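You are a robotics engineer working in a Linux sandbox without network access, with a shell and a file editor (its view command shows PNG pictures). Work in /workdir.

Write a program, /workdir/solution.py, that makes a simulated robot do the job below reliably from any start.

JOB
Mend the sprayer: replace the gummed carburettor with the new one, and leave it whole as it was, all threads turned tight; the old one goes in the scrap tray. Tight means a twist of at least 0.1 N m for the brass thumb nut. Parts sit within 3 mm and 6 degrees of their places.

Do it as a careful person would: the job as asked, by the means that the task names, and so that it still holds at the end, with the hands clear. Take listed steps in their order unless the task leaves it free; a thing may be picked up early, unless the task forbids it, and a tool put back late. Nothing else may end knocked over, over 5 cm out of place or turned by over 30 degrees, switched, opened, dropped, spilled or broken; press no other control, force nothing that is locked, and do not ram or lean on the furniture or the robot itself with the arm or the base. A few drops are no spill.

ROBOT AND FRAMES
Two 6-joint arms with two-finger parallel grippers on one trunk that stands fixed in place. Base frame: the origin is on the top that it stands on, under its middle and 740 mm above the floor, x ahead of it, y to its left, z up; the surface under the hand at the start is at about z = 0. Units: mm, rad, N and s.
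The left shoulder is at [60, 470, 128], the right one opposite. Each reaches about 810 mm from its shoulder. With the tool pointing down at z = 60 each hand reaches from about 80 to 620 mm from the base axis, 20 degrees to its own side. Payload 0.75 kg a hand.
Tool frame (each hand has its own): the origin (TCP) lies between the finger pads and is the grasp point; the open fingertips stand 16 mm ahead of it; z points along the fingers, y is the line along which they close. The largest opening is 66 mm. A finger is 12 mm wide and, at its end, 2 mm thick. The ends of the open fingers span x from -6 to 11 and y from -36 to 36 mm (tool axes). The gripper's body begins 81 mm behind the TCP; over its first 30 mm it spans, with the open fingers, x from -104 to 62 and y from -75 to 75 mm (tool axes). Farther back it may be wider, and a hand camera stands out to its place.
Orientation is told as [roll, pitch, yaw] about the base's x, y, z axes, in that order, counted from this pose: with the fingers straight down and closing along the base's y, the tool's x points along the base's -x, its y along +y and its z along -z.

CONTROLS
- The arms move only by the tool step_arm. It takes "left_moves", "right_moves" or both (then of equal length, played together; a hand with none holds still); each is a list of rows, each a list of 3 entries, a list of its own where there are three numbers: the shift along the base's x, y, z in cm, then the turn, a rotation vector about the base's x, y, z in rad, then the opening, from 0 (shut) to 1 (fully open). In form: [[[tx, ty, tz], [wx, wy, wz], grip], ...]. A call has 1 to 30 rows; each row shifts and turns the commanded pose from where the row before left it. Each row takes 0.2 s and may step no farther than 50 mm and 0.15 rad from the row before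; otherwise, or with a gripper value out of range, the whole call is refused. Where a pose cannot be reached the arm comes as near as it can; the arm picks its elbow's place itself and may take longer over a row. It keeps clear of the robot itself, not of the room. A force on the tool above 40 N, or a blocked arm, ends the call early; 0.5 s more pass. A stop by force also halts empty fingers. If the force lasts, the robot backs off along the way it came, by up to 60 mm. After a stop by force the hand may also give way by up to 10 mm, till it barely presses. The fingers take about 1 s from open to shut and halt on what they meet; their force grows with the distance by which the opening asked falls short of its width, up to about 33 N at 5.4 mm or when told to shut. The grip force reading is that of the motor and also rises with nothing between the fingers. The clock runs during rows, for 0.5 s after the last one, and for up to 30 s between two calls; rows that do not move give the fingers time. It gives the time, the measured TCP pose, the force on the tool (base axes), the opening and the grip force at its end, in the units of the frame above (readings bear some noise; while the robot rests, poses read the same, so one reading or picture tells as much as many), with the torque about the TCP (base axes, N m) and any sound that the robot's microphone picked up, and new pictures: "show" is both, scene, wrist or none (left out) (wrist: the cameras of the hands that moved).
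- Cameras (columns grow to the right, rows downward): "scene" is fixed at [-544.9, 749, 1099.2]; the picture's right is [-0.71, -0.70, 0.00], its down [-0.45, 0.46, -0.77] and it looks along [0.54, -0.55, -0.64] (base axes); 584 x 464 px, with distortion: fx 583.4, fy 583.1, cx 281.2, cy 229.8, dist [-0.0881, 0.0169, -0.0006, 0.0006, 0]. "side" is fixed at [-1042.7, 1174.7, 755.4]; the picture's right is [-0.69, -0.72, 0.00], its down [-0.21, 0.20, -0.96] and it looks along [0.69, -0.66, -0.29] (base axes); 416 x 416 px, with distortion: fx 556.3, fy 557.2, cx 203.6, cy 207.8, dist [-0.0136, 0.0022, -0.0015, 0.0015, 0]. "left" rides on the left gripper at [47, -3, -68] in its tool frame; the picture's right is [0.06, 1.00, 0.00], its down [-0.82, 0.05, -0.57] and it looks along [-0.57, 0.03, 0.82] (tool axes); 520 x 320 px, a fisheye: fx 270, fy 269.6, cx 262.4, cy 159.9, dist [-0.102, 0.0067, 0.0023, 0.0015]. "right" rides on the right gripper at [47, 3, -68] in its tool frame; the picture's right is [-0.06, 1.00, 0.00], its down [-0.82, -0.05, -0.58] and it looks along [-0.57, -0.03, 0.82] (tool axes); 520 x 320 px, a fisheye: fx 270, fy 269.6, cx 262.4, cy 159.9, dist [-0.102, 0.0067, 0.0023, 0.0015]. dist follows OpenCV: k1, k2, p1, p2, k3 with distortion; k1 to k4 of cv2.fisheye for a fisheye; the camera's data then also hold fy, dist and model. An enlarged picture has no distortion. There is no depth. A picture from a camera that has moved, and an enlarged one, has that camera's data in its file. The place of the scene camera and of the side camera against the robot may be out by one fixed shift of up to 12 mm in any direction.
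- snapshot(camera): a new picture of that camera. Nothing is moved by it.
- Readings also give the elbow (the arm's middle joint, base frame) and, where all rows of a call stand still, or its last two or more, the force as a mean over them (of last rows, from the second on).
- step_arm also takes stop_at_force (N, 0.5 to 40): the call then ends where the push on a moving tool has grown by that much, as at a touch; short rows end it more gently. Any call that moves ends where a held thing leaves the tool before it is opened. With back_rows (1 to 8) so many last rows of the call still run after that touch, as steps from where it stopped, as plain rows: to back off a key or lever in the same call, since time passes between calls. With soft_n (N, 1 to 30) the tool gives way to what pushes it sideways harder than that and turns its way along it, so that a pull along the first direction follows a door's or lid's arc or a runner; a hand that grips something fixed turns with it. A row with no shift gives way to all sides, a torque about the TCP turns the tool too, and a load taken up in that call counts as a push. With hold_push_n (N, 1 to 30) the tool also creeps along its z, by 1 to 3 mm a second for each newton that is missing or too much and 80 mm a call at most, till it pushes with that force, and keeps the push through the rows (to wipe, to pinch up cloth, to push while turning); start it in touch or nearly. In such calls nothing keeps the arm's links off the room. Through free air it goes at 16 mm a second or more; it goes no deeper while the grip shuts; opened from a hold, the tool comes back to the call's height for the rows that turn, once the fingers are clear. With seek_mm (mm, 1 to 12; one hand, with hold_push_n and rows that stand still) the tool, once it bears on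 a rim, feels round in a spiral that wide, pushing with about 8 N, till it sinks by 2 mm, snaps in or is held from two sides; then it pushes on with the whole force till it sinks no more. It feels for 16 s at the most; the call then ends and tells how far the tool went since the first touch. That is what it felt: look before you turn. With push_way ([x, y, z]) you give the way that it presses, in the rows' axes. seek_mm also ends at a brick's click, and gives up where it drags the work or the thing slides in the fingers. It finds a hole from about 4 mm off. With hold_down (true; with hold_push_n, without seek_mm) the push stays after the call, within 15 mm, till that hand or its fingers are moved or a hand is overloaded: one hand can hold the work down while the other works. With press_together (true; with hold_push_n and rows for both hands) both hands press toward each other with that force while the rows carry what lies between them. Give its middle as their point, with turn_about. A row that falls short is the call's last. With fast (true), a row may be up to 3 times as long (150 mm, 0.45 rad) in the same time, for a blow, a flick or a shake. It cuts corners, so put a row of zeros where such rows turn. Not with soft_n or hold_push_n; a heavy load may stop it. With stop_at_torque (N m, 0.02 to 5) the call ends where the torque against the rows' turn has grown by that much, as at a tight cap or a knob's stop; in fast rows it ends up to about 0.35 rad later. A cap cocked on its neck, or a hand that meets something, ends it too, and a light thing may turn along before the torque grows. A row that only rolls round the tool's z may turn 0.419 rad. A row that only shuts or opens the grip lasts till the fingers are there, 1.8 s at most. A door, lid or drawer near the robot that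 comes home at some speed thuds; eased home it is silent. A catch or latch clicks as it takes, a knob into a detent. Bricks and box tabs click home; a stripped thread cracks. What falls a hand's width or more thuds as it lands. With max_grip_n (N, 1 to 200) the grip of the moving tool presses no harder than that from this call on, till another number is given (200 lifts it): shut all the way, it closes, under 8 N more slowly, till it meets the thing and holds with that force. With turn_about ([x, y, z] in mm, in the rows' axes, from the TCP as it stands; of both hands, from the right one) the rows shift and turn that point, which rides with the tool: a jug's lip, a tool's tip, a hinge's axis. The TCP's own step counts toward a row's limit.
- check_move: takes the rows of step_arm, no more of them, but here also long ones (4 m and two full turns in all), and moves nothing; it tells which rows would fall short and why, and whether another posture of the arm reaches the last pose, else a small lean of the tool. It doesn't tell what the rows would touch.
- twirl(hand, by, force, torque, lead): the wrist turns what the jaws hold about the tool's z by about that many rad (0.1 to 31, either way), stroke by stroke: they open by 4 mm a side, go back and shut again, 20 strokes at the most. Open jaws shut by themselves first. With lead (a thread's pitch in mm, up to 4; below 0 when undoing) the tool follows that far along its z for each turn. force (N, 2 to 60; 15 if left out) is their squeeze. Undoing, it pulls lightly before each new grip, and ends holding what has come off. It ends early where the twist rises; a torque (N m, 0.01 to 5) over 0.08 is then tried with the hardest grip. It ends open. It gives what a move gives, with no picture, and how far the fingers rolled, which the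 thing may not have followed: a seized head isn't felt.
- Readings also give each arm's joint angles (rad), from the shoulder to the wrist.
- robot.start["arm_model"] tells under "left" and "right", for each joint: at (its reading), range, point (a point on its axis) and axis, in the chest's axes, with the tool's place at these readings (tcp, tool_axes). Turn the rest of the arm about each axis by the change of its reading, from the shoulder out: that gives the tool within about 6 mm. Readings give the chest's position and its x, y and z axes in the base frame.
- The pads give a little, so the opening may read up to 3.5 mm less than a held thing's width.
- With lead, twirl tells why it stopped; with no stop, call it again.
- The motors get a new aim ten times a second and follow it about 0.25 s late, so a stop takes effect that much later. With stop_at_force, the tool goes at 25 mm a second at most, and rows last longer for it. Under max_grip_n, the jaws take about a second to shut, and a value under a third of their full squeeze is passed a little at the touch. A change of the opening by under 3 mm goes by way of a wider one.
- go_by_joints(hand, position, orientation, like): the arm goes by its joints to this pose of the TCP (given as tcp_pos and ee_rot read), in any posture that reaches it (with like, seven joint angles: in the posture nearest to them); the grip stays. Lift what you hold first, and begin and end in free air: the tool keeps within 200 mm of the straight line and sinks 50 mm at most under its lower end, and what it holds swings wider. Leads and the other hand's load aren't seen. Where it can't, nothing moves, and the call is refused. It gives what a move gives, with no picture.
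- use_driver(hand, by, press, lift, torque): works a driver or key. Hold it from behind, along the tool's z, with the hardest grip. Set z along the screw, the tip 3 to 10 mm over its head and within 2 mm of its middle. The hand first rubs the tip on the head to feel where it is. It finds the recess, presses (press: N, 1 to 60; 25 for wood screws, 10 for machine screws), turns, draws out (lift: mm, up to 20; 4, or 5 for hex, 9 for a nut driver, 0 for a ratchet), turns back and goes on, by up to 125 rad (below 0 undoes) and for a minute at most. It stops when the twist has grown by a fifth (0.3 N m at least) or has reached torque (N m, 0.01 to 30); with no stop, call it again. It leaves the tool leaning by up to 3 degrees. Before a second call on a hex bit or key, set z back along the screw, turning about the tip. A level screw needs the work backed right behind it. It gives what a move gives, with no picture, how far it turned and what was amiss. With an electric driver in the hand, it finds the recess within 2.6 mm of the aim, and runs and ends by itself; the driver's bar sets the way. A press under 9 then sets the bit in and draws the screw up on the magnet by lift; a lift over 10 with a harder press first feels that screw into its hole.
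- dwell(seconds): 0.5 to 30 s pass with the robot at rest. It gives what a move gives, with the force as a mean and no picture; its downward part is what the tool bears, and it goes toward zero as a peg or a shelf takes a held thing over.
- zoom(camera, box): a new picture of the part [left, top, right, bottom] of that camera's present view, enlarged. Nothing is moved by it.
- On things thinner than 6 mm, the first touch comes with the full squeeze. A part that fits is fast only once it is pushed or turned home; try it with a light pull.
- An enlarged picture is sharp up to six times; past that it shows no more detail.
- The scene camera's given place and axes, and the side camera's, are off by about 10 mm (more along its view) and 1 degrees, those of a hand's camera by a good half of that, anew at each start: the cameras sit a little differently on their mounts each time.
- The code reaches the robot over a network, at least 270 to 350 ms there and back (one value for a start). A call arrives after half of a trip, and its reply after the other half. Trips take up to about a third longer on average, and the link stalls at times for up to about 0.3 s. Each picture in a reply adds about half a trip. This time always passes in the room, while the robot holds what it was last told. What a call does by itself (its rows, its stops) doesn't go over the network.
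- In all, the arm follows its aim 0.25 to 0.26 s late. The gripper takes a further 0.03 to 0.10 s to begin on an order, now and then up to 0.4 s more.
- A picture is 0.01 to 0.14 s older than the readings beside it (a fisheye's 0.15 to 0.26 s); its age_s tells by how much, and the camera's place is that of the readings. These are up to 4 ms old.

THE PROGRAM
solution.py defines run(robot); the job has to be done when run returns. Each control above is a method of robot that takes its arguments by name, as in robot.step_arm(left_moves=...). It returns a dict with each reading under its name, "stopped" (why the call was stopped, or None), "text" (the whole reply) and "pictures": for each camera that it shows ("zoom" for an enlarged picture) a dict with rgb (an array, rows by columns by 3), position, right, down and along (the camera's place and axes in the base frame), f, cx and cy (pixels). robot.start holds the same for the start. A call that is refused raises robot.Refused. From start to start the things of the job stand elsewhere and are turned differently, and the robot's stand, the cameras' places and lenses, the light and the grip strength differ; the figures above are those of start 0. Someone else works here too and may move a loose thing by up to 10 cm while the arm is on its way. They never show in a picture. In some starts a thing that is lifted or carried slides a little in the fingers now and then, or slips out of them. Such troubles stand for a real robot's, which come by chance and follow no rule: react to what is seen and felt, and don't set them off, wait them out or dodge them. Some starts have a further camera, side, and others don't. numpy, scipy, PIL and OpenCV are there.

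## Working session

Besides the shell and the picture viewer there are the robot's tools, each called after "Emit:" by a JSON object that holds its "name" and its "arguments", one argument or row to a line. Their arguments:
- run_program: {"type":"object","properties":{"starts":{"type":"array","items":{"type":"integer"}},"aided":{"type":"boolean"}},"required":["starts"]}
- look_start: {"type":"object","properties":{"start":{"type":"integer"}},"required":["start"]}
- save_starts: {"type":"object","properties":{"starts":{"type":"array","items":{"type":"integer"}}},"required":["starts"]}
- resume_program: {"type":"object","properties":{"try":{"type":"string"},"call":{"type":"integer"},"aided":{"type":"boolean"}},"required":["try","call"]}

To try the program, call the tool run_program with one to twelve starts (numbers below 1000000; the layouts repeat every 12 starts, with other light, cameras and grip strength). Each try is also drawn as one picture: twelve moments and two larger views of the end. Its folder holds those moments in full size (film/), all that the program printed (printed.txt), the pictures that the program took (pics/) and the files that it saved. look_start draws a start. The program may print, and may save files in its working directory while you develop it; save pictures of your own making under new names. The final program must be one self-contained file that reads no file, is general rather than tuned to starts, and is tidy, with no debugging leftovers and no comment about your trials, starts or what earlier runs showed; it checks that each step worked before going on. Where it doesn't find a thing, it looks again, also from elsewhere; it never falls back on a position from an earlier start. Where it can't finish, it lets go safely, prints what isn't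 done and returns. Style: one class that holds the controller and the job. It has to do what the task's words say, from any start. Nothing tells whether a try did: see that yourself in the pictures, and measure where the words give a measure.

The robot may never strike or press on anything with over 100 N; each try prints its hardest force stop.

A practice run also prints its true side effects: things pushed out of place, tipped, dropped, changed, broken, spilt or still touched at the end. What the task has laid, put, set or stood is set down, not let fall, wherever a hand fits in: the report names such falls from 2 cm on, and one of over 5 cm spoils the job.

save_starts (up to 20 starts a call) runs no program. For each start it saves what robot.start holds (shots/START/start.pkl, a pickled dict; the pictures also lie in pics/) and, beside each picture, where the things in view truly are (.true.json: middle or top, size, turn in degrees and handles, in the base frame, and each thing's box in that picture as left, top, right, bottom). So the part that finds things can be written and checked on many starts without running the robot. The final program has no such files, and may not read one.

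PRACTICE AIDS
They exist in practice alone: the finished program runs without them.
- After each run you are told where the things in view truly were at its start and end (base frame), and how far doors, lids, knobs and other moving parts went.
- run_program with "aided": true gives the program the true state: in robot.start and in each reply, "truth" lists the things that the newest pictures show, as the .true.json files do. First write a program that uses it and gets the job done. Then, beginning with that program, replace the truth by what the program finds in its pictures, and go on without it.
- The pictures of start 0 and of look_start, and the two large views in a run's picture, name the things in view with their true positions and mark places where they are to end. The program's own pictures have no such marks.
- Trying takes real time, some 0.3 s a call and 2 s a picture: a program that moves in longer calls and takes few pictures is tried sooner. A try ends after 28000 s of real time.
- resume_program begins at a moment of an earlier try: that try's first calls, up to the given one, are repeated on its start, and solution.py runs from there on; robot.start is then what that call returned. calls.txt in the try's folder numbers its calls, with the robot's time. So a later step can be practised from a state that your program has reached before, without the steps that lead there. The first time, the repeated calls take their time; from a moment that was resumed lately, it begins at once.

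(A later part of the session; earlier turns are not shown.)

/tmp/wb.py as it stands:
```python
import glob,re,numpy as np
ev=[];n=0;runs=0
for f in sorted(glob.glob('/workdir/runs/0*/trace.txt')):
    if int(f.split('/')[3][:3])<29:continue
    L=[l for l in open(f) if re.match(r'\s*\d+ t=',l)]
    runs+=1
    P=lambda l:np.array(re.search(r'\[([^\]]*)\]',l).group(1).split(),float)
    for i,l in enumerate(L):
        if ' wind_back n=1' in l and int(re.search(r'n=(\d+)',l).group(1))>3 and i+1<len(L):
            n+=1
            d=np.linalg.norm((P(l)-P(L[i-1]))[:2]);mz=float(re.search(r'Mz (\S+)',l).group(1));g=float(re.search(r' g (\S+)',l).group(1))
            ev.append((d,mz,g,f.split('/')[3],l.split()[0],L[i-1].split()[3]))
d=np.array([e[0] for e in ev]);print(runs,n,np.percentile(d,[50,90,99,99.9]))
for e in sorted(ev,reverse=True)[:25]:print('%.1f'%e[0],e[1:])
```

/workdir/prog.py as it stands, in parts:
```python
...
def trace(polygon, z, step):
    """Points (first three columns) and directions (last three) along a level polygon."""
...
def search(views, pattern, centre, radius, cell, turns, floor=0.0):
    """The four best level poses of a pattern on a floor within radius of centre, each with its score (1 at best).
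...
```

Emit:
{"name": "run_program", "arguments": {
  "starts": [505,507,502,508]
}}

```text
start 505: the program ran to its end; ended at 982 s after 452 calls; force stops 0; side effects: none; picture: runs/051_start505/film.png
truly, at the start (base frame, mm): new carburettor middle [126.0, -248.0, 15.0], turned -90.0 degrees; cream filter housing middle [145.0, 60.0, 178.0], turned -90.0 degrees; black filter cover middle [145.0, 60.0, 194.0], turned -90.0 degrees; brass thumb nut middle [145.0, 82.0, 211.0], turned -90.0 degrees; brass thumb nut middle [145.0, 38.0, 211.0], turned -90.0 degrees; gummed carburettor middle [141.0, 60.0, 157.0], turned -90.0 degrees; scrap tray top [181.0, -116.0, 4.0], turned 171.0 degrees
truly, at the end (base frame, mm): new carburettor middle [140.0, 61.0, 157.0], turned -90.0 degrees; cream filter housing middle [145.0, 61.0, 178.0], turned -88.0 degrees; yellow filter foam middle [146.0, 62.0, 186.0], turned -89.0 degrees; black filter cover middle [145.0, 61.0, 194.0], turned -88.0 degrees; brass thumb nut middle [145.0, 82.0, 211.0], turned -137.0 degrees; brass thumb nut middle [145.0, 38.0, 211.0], turned 8.0 degrees; gummed carburettor middle [183.0, -114.0, 19.0], turned -159.0 degrees; scrap tray top [181.0, -116.0, 4.0], turned 171.0 degrees
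The sprayer is mended.

start 507: the program ran to its end; ended at 866 s after 383 calls; force stops 0; side effects: none; picture: runs/051_start507/film.png
truly, at the start (base frame, mm): new carburettor middle [257.0, 176.0, 15.0], turned -119.0 degrees; cream filter housing middle [155.0, 40.0, 178.0], turned 90.0 degrees; black filter cover middle [155.0, 40.0, 194.0], turned 90.0 degrees; brass thumb nut middle [155.0, 18.0, 211.0], turned 90.0 degrees; brass thumb nut middle [155.0, 62.0, 211.0], turned 90.0 degrees; gummed carburettor middle [159.0, 40.0, 157.0], turned 90.0 degrees; scrap tray top [235.0, 390.0, 4.0], turned 90.0 degrees; scrap tray middle [235.0, 390.0, 12.0], turned 90.0 degrees
truly, at the end (base frame, mm): new carburettor middle [159.0, 41.0, 157.0], turned 89.0 degrees; cream filter housing middle [154.0, 41.0, 178.0], turned 90.0 degrees; yellow filter foam middle [155.0, 41.0, 186.0], turned 89.0 degrees; black filter cover middle [154.0, 39.0, 194.0], turned 90.0 degrees; brass thumb nut middle [155.0, 18.0, 211.0], turned 12.0 degrees; brass thumb nut middle [155.0, 62.0, 211.0], turned -168.0 degrees; gummed carburettor middle [235.0, 377.0, 19.0], turned 119.0 degrees; scrap tray top [235.0, 390.0, 4.0], turned 90.0 degrees; scrap tray middle [235.0, 390.0, 12.0], turned 90.0 degrees
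The sprayer is mended.

start 502: the program ran to its end; ended at 972 s after 417 calls; force stops 0; side effects: none; picture: runs/051_start502/film.png
truly, at the start (base frame, mm): new carburettor middle [38.0, 120.0, 15.0], turned -140.0 degrees; cream filter housing middle [145.0, 60.0, 178.0], turned -90.0 degrees; yellow filter foam middle [145.0, 60.0, 186.0], turned -90.0 degrees; black filter cover middle [145.0, 60.0, 194.0], turned -90.0 degrees; brass thumb nut middle [145.0, 82.0, 211.0], turned -90.0 degrees; brass thumb nut middle [145.0, 38.0, 211.0], turned -90.0 degrees; gummed carburettor middle [141.0, 60.0, 157.0], turned -90.0 degrees; scrap tray top [44.0, -165.0, 4.0], turned 147.0 degrees; carburettor leaflet middle [351.0, 72.0, 133.0], turned -89.0 degrees
truly, at the end (base frame, mm): new carburettor middle [140.0, 61.0, 157.0], turned -90.0 degrees; cream filter housing middle [144.0, 61.0, 178.0], turned -90.0 degrees; yellow filter foam middle [144.0, 61.0, 186.0], turned -90.0 degrees; black filter cover middle [144.0, 61.0, 194.0], turned -90.0 degrees; brass thumb nut middle [145.0, 82.0, 211.0], turned -111.0 degrees; brass thumb nut middle [145.0, 38.0, 211.0], turned 12.0 degrees; gummed carburettor middle [43.0, -165.0, 19.0], turned 121.0 degrees; scrap tray top [44.0, -165.0, 4.0], turned 147.0 degrees; carburettor leaflet middle [351.0, 72.0, 133.0], turned -89.0 degrees
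The sprayer is mended.

start 508: the program ran to its end; ended at 1000 s after 475 calls; force stops 1, the hardest at 40 N; side effects: none; picture: runs/051_start508/film.png
truly, at the start (base frame, mm): new carburettor middle [208.0, -155.0, 16.0], turned -162.0 degrees; cream filter housing middle [145.0, -40.0, 178.0], turned -90.0 degrees; black filter cover middle [145.0, -40.0, 194.0], turned -90.0 degrees; brass thumb nut middle [145.0, -18.0, 211.0], turned -90.0 degrees; brass thumb nut middle [145.0, -62.0, 211.0], turned -90.0 degrees; gummed carburettor middle [140.0, -40.0, 157.0], turned -90.0 degrees; scrap tray top [39.0, -201.0, 4.0], turned -112.0 degrees
truly, at the end (base frame, mm): new carburettor middle [140.0, -41.0, 157.0], turned -89.0 degrees; cream filter housing middle [145.0, -41.0, 178.0], turned -88.0 degrees; black filter cover middle [146.0, -41.0, 194.0], turned -89.0 degrees; brass thumb nut middle [145.0, -18.0, 211.0], turned 137.0 degrees; brass thumb nut middle [145.0, -62.0, 211.0], turned -150.0 degrees; gummed carburettor middle [28.0, -200.0, 19.0], turned -81.0 degrees; scrap tray top [39.0, -201.0, 4.0], turned -112.0 degrees; carburettor leaflet middle [402.0, 81.0, 133.0], turned -85.0 degrees
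Trying to take off the second nut: the thumb nut has left the fingers
Trying to take off the second nut: something is in the way under the thumb nut
Trying to take off the second nut: something is in the way under the thumb nut
Trying to take off the second nut: something is in the way under the thumb nut
Trying to tighten the second nut: stopped in row 11 (right hand): the force on the tool passed its limit at 40 N (the readings are from after the stop); the commanded pose is now the measured one
The sprayer is mended.
```

View /workdir/runs/050_start505/film.png

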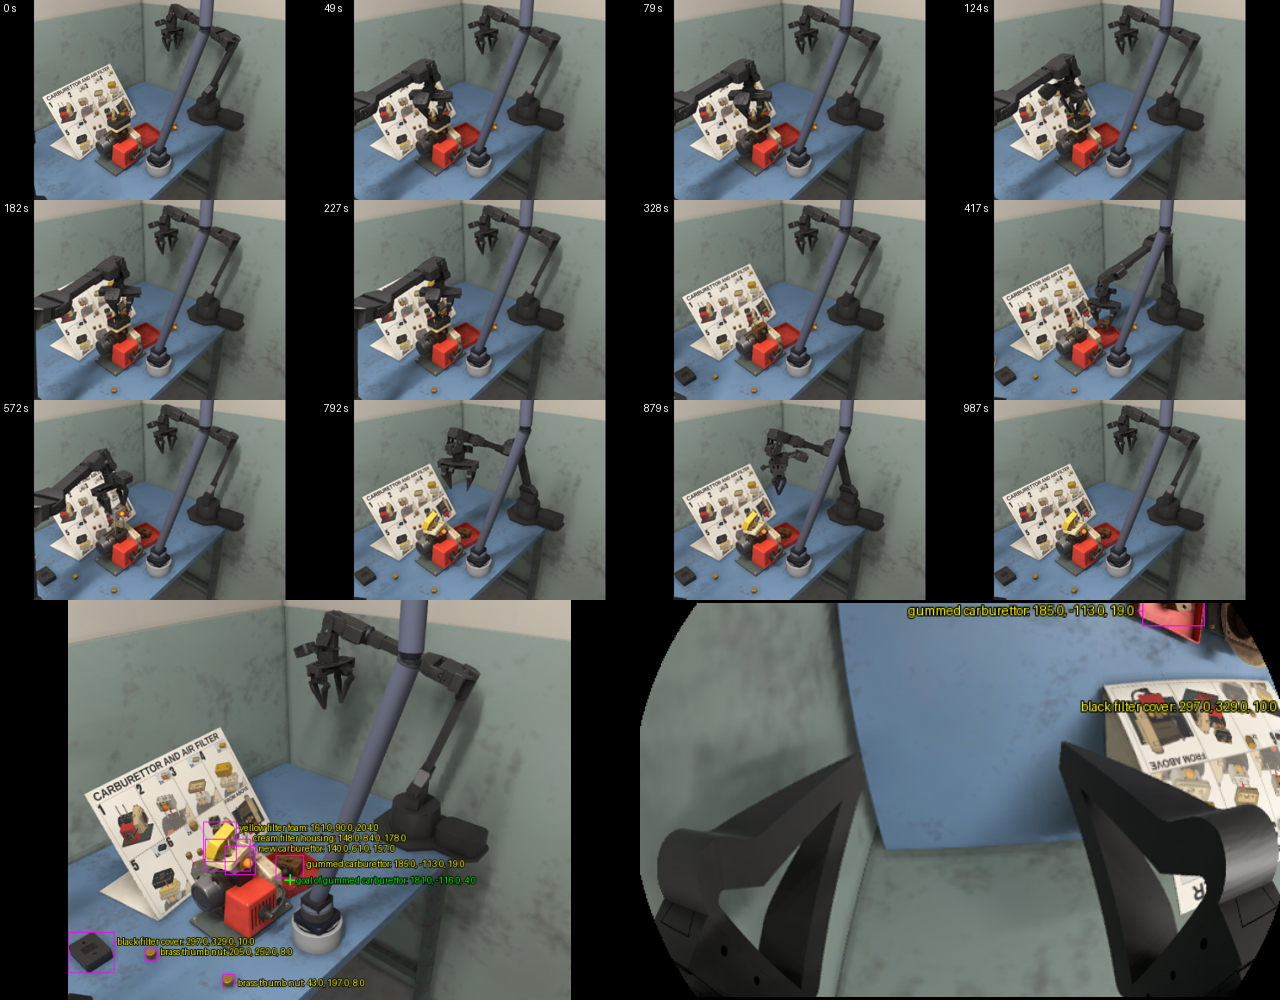

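```bash
cd /workdir; awk '/== tighten the second/,0' runs/051_start508/trace.txt | cut -c1-175 | grep -B16 -A4 "passed its limit"; echo; grep -n "t=" runs/050_start507/calls.txt | tail -0; sed -n '335,365p' runs/050_start507/calls.txt | cut -c1-150; python /tmp/wb.py | head -12
```

```text
418 t=878 r comes_off n=1 [141.1 -65.4 226.8] [  0.    0.5 -81.6] F [ -2.1  -7.3 -25.1] Mz -0.02 o 18.1 g 33.6 
419 t=879 r comes_off n=4 [141.2 -65.5 226.7] [  0.2   1.  -81.6] F [ 2.5 11.2  6.1] Mz 0.01 o 18.1 g 32.5 
420 t=883 r wind_back n=15 [140.6 -64.8 226.2] [  -0.3    0.5 -120. ] F [ 2.5 11.3  5.4] Mz 0.04 o 34.6 g 0.1 
421 t=885 r grasp n=1 [140.3 -64.9 226.1] [  -0.2    0.4 -119.8] F [ 1.   2.6 -1.1] Mz 0.02 o 18.1 g 32.5 
422 t=891 r run_down n=28 [140.9 -65.1 225.7] [  0.7   2.  -80.3] F [1.7 5.3 0.1] Mz 0.0 o 18.1 g 32.6 
423 t=895 r wind_back n=15 [140.6 -66.1 226.5] [  -0.4    0.5 -120.4] F [2.9 8.8 3.5] Mz 0.05 o 34.2 g 0.0 
424 t=897 r aim n=5 [140.4 -66.2 232.1] [  -0.     0.7 -120.5] F [0.8 3.9 4.5] Mz 0.04 o 34.2 g 0.0 
425 t=899 r aim n=5 [139.8 -64.6 228.3] [   0.2    0.  -120.6] F [1.  2.7 4.2] Mz 0.0 o 34.2 g 0.1 
426 t=900 r grasp n=1 [140.3 -64.7 227.2] [   0.2    0.2 -120.6] F [1.4 1.8 7.2] Mz 0.01 o 18.3 g 33.3 
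427 t=905 r run_down n=14 [141.4 -65.2 226.2] [  0.1   1.1 -81.1] F [-1.  -7.7  0.2] Mz -0.03 o 18.3 g 33.3 
428 t=909 r wind_back n=15 [140.4 -63.9 223.3] [   0.2   -0.7 -120.4] F [1.5 9.3 3.9] Mz 0.05 o 34.4 g 0.0 
429 t=910 r grasp n=1 [140.7 -64.  223.1] [   0.4   -0.7 -120. ] F [1.6 7.3 4.8] Mz 0.04 o 18.5 g 32.3 
430 t=914 r run_down n=14 [141.  -64.3 222.4] [  0.2   0.8 -80.7] F [-0.5 -4.5 -2.2] Mz -0.01 o 18.1 g 32.8 
431 t=918 r wind_back n=15 [140.  -63.6 222.7] [   0.3   -0.7 -120.3] F [1.6 9.3 4.1] Mz -0.01 o 33.9 g 0.0 
432 t=919 r grasp n=1 [140.5 -64.1 222.2] [   0.5   -0.7 -119.8] F [0.  1.5 0.8] Mz 0.0 o 18.1 g 33.3 
433 t=923 r run_down n=14 [141.1 -64.2 221.6] [  0.2   0.7 -80.4] F [ 0.4 -2.7 -1.1] Mz -0.02 o 18.1 g 33.2 
434 t=926 r wind_back n=15 [148.8 -84.7 222.1] [  3.7   3.4 105.9] F [-1.2 -1.2  0. ] Mz 0.0 o 35.4 g 0.0 row 11 (right hand): the force on the tool passed its limit at 4 stop
RECOVER [('gummed carburettor', 'tray'), ('new carburettor', 'engine'), ('filter housing', 'engine'), ('filter foam', 'housing'), ('filter cover', 'engine'), ('thumb nut', 'en
435 t=927 l recover n=1 [302.7 406.5 331.7] [-0.1 -0.8 -2. ] F [-0.4  0.4 -0.1] Mz 0.0 o 66.1 g 0.1  stops so far: 1, the hardest at 40 N
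436 t=928 r recover n=1 [150.1 -83.6 222. ] [  3.4   3.1 105.6] F [0.8 0.4 0.3] Mz -0.03 o 47.1 g 0.0  stops so far: 1, the hardest at 40 N
437 t=930 r recover.rise n=3 [149.5 -83.5 280.9] [  3.2   2.9 105.1] F [ -2.8 -13.4  -7.4] Mz -0.03 o 47.1 g 0.0  stops so far: 1, the hardest at 40 N

335 755.4 s step_arm
336 757.2 s step_arm
337 759.1 s step_arm
338 761.0 s step_arm
339 762.9 s step_arm
340 764.1 s step_arm
341 766.4 s step_arm
342 770.1 s step_arm
343 771.6 s step_arm
344 772.6 s step_arm
345 774.3 s step_arm
346 778.5 s step_arm
347 780.0 s step_arm
348 786.4 s step_arm
349 790.5 s step_arm
350 792.4 s step_arm
351 794.3 s step_arm
352 795.8 s step_arm
353 799.4 s step_arm
354 803.5 s step_arm
355 805.0 s step_arm
356 811.0 s step_arm
357 814.4 s step_arm
358 815.7 s step_arm
359 816.8 s step_arm
360 822.2 s step_arm
361 822.6 s snapshot
362 824.0 s step_arm
363 825.9 s step_arm
364 827.6 s step_arm
365 828.8 s step_arm
143 2226 [1.30384048 2.65988572 4.21910394 6.91069684]
21.9 (0.0, 0.0, '051_start508', '434', 'run_down')
18.9 (-0.54, 2.4, '048_start409', '415', 'run_down')
7.0 (-0.09, 0.2, '042_start335', '333', 'run_down')
6.6 (-0.06, 0.0, '029_start301', '381', 'run_down')
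6.0 (0.0, 0.0, '043_start371', '281', 'comes_off')
5.8 (0.0, 0.0, '051_start505', '330', 'comes_off')
5.3 (-0.05, 0.0, '042_start333', '327', 'run_down')
5.2 (0.04, 0.0, '051_start507', '269', 'comes_off')
5.1 (-0.07, 0.1, '042_start333', '324', 'run_down')
5.1 (-0.02, 0.1, '029_start309', '293', 'comes_off')
4.8 (0.01, 0.1, '051_start508', '448', 'run_down')
```

```bash
cd /workdir; cat > /tmp/wz.py <<'EOF'
import glob,re,numpy as np
rows=[]
for f in sorted(glob.glob('/workdir/runs/0*/trace.txt')):
    if int(f.split('/')[3][:3])<43:continue
    job='';prev=None;k=0
    for l in open(f):
        if l.startswith('=='):job=l[3:].split(' calls')[0];k=0
        if not re.match(r'\s*\d+ t=',l):continue
        P=np.array(re.search(r'\[([^\]]*)\]',l).group(1).split(),float)
        if ' wind_back n=1' in l and int(re.search(r'n=(\d+)',l).group(1))>3:
            rows.append((job.startswith('tighten'),k,prev[2],P[2],f.split('/')[3]));k+=1
        prev=P
for t in(False,True):
    for k in range(8):
        a=np.array([r[2:4] for r in rows if r[0]==t and r[1]==k])
        if len(a):print('in ' if t else 'out',k,len(a),'before',np.percentile(a[:,0],[0,5,50,95,100]).round(1),'after',np.percentile(a[:,1],[0,5,50,95,100]).round(1))
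EOF
python /tmp/wz.py; grep -B3 -A28 "take off the second" runs/051_start508/trace.txt | head -0; awk '/== take off the second/,/== take off the filter cover/' runs/051_start508/trace.txt | cut -c1-150 | grep -v "aim\|wind_back\|unscrew\|look_around\|grasp\|comes_off" | sed -n 6,75p
```

```text
out 0 80 before [223.5 223.8 225.3 226.7 227.5] after [222.7 223.6 225.1 227.1 231.4]
out 1 80 before [223.6 224.3 226.  227.8 229.7] after [223.1 224.  226.  227.7 228.5]
out 2 80 before [223.8 224.7 226.9 228.5 229. ] after [223.2 224.4 226.5 228.4 228.9]
out 3 80 before [223.6 225.1 227.3 229.2 229.5] after [222.8 223.9 227.1 228.9 229.3]
out 4 80 before [225.3 225.9 228.6 230.4 230.5] after [223.3 223.9 226.4 228.4 229.7]
out 5 80 before [224.3 225.3 227.  229.6 230.6] after [221.3 221.6 224.  227.2 228.1]
in  0 80 before [225.6 226.5 227.4 231.1 236.2] after [221.6 222.4 227.2 230.8 234.6]
in  1 80 before [221.9 222.3 226.  231.  234. ] after [221.6 222.2 226.4 231.  234.7]
in  2 80 before [223.6 224.4 226.2 228.2 228.7] after [220.5 221.1 224.8 233.7 235.1]
in  3 80 before [220.7 221.1 223.8 232.7 236.3] after [220.7 221.1 224.6 232.8 235.5]
in  4 80 before [220.6 221.  223.7 231.3 234.6] after [220.7 221.3 224.4 231.1 235. ]
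in  5 80 before [222.6 224.8 226.5 227.9 228.5] after [220.9 222.6 227.6 233.4 235.1]
in  6 79 before [220.9 222.1 227.4 233.4 236.5] after [220.4 221.4 227.  232.3 234.4]
in  7 1 before [227.7 227.7 227.7 227.7 227.7] after [229.4 229.4 229.4 229.4 229.4]
 77 t=170 r close_in n=1 [138.9 -65.  224.7] [ -0.3  -0.1 -81.3] F [2.5 9.  4.9] Mz -0.04 o 40.2 g 0.1 
105 t=241 r lift n=2 [139.4 -65.6 242.6] [  -0.    -0.6 -120.2] F [ -1.9 -10.2  -7.3] Mz 0.0 o 18.4 g 32.8 
106 t=242 r lift.rise n=1 [139.2 -65.2 264.5] [  -0.1   -0.3 -120.5] F [ -2.4 -12.8  -8.2] Mz 0.0 o 19.1 g 0.2 
      held [ 0.  0. 18.] [0. 0. 0.]
RECOVER [('gummed carburettor', 'engine'), ('new carburettor', 'loose'), ('filter housing', 'engine'), ('filter foam', 'housing'), ('filter cover', 'e
107 t=243 l recover n=1 [302.6 406.2 331.6] [-0.1 -0.8 -2.3] F [-0.5 -0.1  0.6] Mz -0.02 o 66.1 g 0.0 
108 t=244 r recover.rise n=1 [139.  -64.1 280.3] [  -0.2   -0.4 -120.5] F [ -2.2 -12.8  -9.1] Mz 0.02 o 17.7 g 33.4 
109 t=248 r follow n=11 [ 183.8 -282.   124.3] [   0.7    0.2 -179.7] F [4.6 6.7 1.9] Mz -0.04 o 17.7 g 33.1 
    fit 14 check_hold 0.40 doubt 4.6 [-4.8  0.  -2.3] [ 0.  -0.1 -0. ]
      held [ 0.  0. 18.] [0. 0. 0.]
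111 t=250 r set_down.go n=4 [ 185.4 -283.4   62.4] [ -0.8   0.7 179.9] F [0.3 1.  4.4] Mz -0.03 o 17.7 g 33.0 
113 t=255 r lower n=7 [ 184.1 -282.8   30.1] [   0.3   -0.3 -179.8] F [-1.  -2.9 -2.2] Mz 0.05 o 17.7 g 32.8 row 7 (right hand): the force on the tool
114 t=256 r lower n=2 [ 184.9 -282.    29.8] [   0.    -0.1 -180. ] F [-0.1 -1.3  2.5] Mz -0.01 o 17.7 g 33.3 row 2 (right hand): the force on the too
115 t=258 r lower n=20 [ 184.9 -281.9   29.8] [  0.    0.  179.9] F [ 1.  -2.4  2.2] Mz -0.06 o 17.7 g 32.9 row 4 (right hand): the force on the tool 
    fit 15 check_hold 0.48 doubt 6.0 [-5.5  0.  -2.7] [-0.   0.2  0. ]
      held [ 5.5  0.  20.7] [ 0.   0.2 -0. ]
RECOVER [('gummed carburettor', 'engine'), ('new carburettor', 'loose'), ('filter housing', 'engine'), ('filter foam', 'housing'), ('filter cover', 'e
117 t=260 l recover n=1 [302.6 406.2 331.6] [-0.1 -0.8 -2.3] F [ 1.   0.2 -0.3] Mz -0.04 o 66.1 g 0.0 
118 t=262 r recover.rise n=5 [ 182.2 -285.4  133.8] [  1.2  -0.7 179.1] F [-0.3  0.1 -6.6] Mz -0.06 o 17.7 g 32.7 
119 t=264 r follow n=6 [ 296.  -352.2  126.5] [ -0.4   0.4 150. ] F [-6.4 -2.9 -1.2] Mz 0.0 o 17.7 g 32.7 
    fit 16 check_hold 0.81 doubt 0.2 [-0.7 -0.1 -0.9] [-0.   0.4  0. ]
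      held [ 6.3 -0.1 21.5] [ 0.   0.6 -0.1]
121 t=266 r set_down.go n=4 [ 304.8 -351.8   66.8] [ -0.5  -0.2 150.2] F [2.  1.  4.2] Mz 0.03 o 17.7 g 33.1 
123 t=271 r lower n=8 [ 299.9 -353.4   30.5] [ -0.1  -0.7 149.8] F [-0.1 -0.5 -0.1] Mz 0.04 o 17.7 g 33.0 row 8 (right hand): the force on the tool ch
124 t=272 r lower n=18 [ 299.8 -353.4   30.5] [ -0.1  -0.7 149.9] F [-3.6 -1.   0.3] Mz 0.04 o 17.7 g 33.2 row 3 (right hand): the force on the tool c
125 t=274 r lower n=18 [ 299.8 -353.4   30.5] [ -0.   -0.8 149.9] F [-3.2 -1.4  0.1] Mz 0.09 o 17.7 g 32.9 row 4 (right hand): the force on the tool c
    fit 17 check_hold 0.57 doubt 0.0 [-0.  -0.  -0.1] [-0.  -0.1  0. ]
      held [ 6.3 -0.  21.6] [ 0.1  0.6 -0.1]
RECOVER [('gummed carburettor', 'engine'), ('new carburettor', 'loose'), ('filter housing', 'engine'), ('filter foam', 'housing'), ('filter cover', 'e
127 t=276 l recover n=1 [302.6 406.2 331.6] [-0.1 -0.8 -2.3] F [ 0.5  0.4 -0.4] Mz 0.02 o 66.1 g 0.1 
128 t=278 r recover.rise n=5 [ 297.8 -354.2  133.9] [  0.7  -1.  149. ] F [ 0.6  0.2 -7.5] Mz -0.06 o 17.7 g 33.7 
129 t=280 r follow n=5 [ 405.2 -296.2  122.7] [ -0.4  -0.2 149.5] F [-8.  -4.9 -2. ] Mz -0.01 o 17.7 g 32.9 
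    fit 18 check_hold 0.86 doubt 0.1 [ 0.3 -0.  -0.2] [-0.   0.3  0. ]
      held [ 6.1 -0.  21.9] [ 0.1  0.9 -0.1]
131 t=282 r set_down.go n=4 [ 407.1 -292.    70.8] [ -0.3  -0.2 150.2] F [0.8 0.3 4.8] Mz 0.09 o 17.7 g 32.7 
133 t=286 r lower n=8 [ 403.7 -293.5   31.3] [  0.4  -0.9 150. ] F [ 1.2  0.6 11.9] Mz 0.08 o 17.7 g 33.0 
134 t=288 r lower n=18 [ 403.4 -293.6   31.5] [  0.4  -1.  149.9] F [-1.3 -1.1 -1. ] Mz 0.04 o 17.7 g 32.7 row 4 (right hand): the force on the tool c
135 t=290 r lower n=19 [ 403.3 -293.6   31.5] [  0.4  -1.  149.9] F [ 0.7  1.1 -1. ] Mz 0.02 o 17.7 g 33.2 row 5 (right hand): the force on the tool c
    fit 19 check_hold 0.62 doubt 0.0 [-0.2 -0.   0. ] [-0.  -0.2  0. ]
      held [ 6.3 -0.  21.8] [ 0.1  0.6 -0.1]
RECOVER [('gummed carburettor', 'engine'), ('new carburettor', 'loose'), ('filter housing', 'engine'), ('filter foam', 'housing'), ('filter cover', 'e
137 t=292 l recover n=1 [302.6 406.2 331.6] [-0.1 -0.8 -2.3] F [-0.3  0.1 -0.5] Mz -0.01 o 66.1 g 0.1 
138 t=293 r recover.rise n=5 [ 400.5 -295.2  129.6] [  1.7  -1.8 149.3] F [ 2.3 -0.4 -5.5] Mz -0.03 o 17.7 g 32.7 
140 t=304 r follow n=31 [82.3 99.  93.6] [ -1.1   1.4 119.6] F [-0.9 -0.1  2.8] Mz -0.01 o 17.7 g 33.3 
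    fit 20 check_hold 0.52 doubt 0.0 [-0.   0.  -0.1] [0. 0. 0.]
      held [ 6.3  0.  22. ] [ 0.1  0.7 -0.1]
142 t=305 r set_down.go n=2 [75.3 97.  47.6] [  0.8   0.9 119.9] F [ 2.5 28.6 -1.1] Mz 0.0 o 17.7 g 32.6 
144 t=310 r lower n=8 [74.8 96.9 34.7] [ -0.2  -1.2 120.2] F [ 1.6 20.  -0.4] Mz 0.05 o 17.7 g 33.4 
145 t=311 r lower n=2 [74.8 97.5 32.7] [ -0.3  -1.5 120.2] F [-0.1 14.9  1. ] Mz 0.01 o 17.7 g 33.0 
146 t=314 r lower n=19 [75.1 98.4 29.2] [ -0.6  -1.8 120.3] F [-0.6 -3.1 -1.3] Mz -0.01 o 17.7 g 33.1 row 8 (right hand): the force on the tool change
147 t=316 r lower n=17 [75.1 98.2 29.2] [ -0.6  -1.9 120.3] F [-0.7 -7.4 -2.1] Mz -0.04 o 17.7 g 33.2 row 6 (right hand): the force on the tool change
    fit 21 check_hold 0.57 doubt 0.0 [0.1 0.  0. ] [ 0.  -0.1 -0. ]
      held [ 6.2  0.  21.9] [ 0.1  0.6 -0.1]
149 t=318 r release n=1 [75.2 98.2 29.3] [ -0.6  -1.9 120.3] F [-0.5  1.6 -0.6] Mz -0.02 o 39.7 g 0.1 
150 t=319 r set_down.rise n=4 [75.  97.1 96.9] [  0.  -1. 120.] F [-0.4 -2.5 -5.5] Mz 0.01 o 39.7 g 0.1 
151 t=320 r follow n=1 [76.4 95.6 98.5] [  0.2  -0.5 119.7] F [-0.2  6.7 -2.1] Mz 0.0 o 39.7 g 0.3 
    search 1 brass 0.78 [75.5 98.6  0.   0. ] 0.0s next 0.25
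    fit 22 measure 0.84 doubt 0.2 [-0.   0.1 -0.7] [-0.1 -0.  -2.2]
153 t=324 r pick_up.go n=3 [ 75.6 101.1  65.4] [ -0.7  -1.4 119.7] F [0.  2.4 4.5] Mz 0.03 o 39.7 g 0.0 
    fit 23 measure 0.96 doubt 0.1 [ 1.  -0.1 -0.3] [-0.  -0.  -0.1]
155 t=326 r close_in.go n=2 [75.5 98.1 42.2] [ -0.3  -0.1 120. ] F [0.  2.6 4.7] Mz 0.0 o 39.7 g 0.0 
157 t=330 r close_in n=4 [74.7 98.1 22.9] [  0.1   0.6 120. ] F [0.3 5.1 3.8] Mz 0.02 o 39.7 g 0.0 
158 t=331 r close_in n=1 [74.7 98.2 20.7] [  0.    0.5 120. ] F [-0.3  3.7  4. ] Mz -0.01 o 39.7 g 0.1 
160 t=334 r lift.rise n=3 [74.5 95.4 31.1] [  0.7   1.5 120.3] F [ -0.8 -10.5  -3.6] Mz 0.01 o 17.9 g 32.8 
161 t=335 r lift.rise n=2 [74.3 97.7 73.4] [  0.5   1.3 120.2] F [ -0.4 -14.4  -2.9] Mz 0.01 o 18.0 g 33.2 
    fit 24 check_hold 1.00 doubt 0.3 [-0.2  0.5 -0.2] [-0.7 -0.5  0. ]
      held [-0.5 -0.1 20.5] [  0.2  -0.2 120.3]
164 t=347 r follow n=34 [ 408.  -415.2  136.2] [-0.6 -1.4 30.3] F [ 1.4 -0.2  4.5] Mz 0.01 o 18.0 g 33.0 
    fit 25 check_hold 0.96 doubt 0.2 [-0.   0.2 -0.5] [-0.8 -0.5  0. ]
      held [-0.6 -0.1 21. ] [  0.9  -0.8 120.3]
```

```bash
cd /workdir; ls; diff prog.py dev/prog_v12.py && echo same; grep -n "ROUND_NUT\|def wind_back\|def check_hold\|def set_down\|def tighten\|def run_down" prog.py; cat dev/edlib.py
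```

```text
__pycache__
dev
mont.py
pics
prog.py
runs
shots
show.sh
sm.sh
solution.py
start0
tr.sh
same
697:ROUND_NUT = 34.0
873:    def wind_back(self, nut, way):
878:            self.play(hand, [ROUND_NUT])
881:        self.play(hand, [ROUND_NUT] + self.roll(hand, angle))
927:    def run_down(self, nut):
940:    def tighten(self, nut):
957:        self.play(hand, [ROUND_NUT])
1051:    def check_hold(self, part):
1140:    def set_down(self, part, spot):
s=open('/workdir/prog.py').read()
def rep(a,b,n=1):
    global s
    assert s.count(a)==n,(s.count(a),a)
    s=s.replace(a,b)
def between(a,b,new):
    global s
    assert s.count(a)==1,(s.count(a),a)
    i=s.index(a);j=s.index(b,i);s=s[:i]+new+s[j:]
def save():
    compile(s,'prog.py','exec');open('/workdir/prog.py','w').write(s)
```

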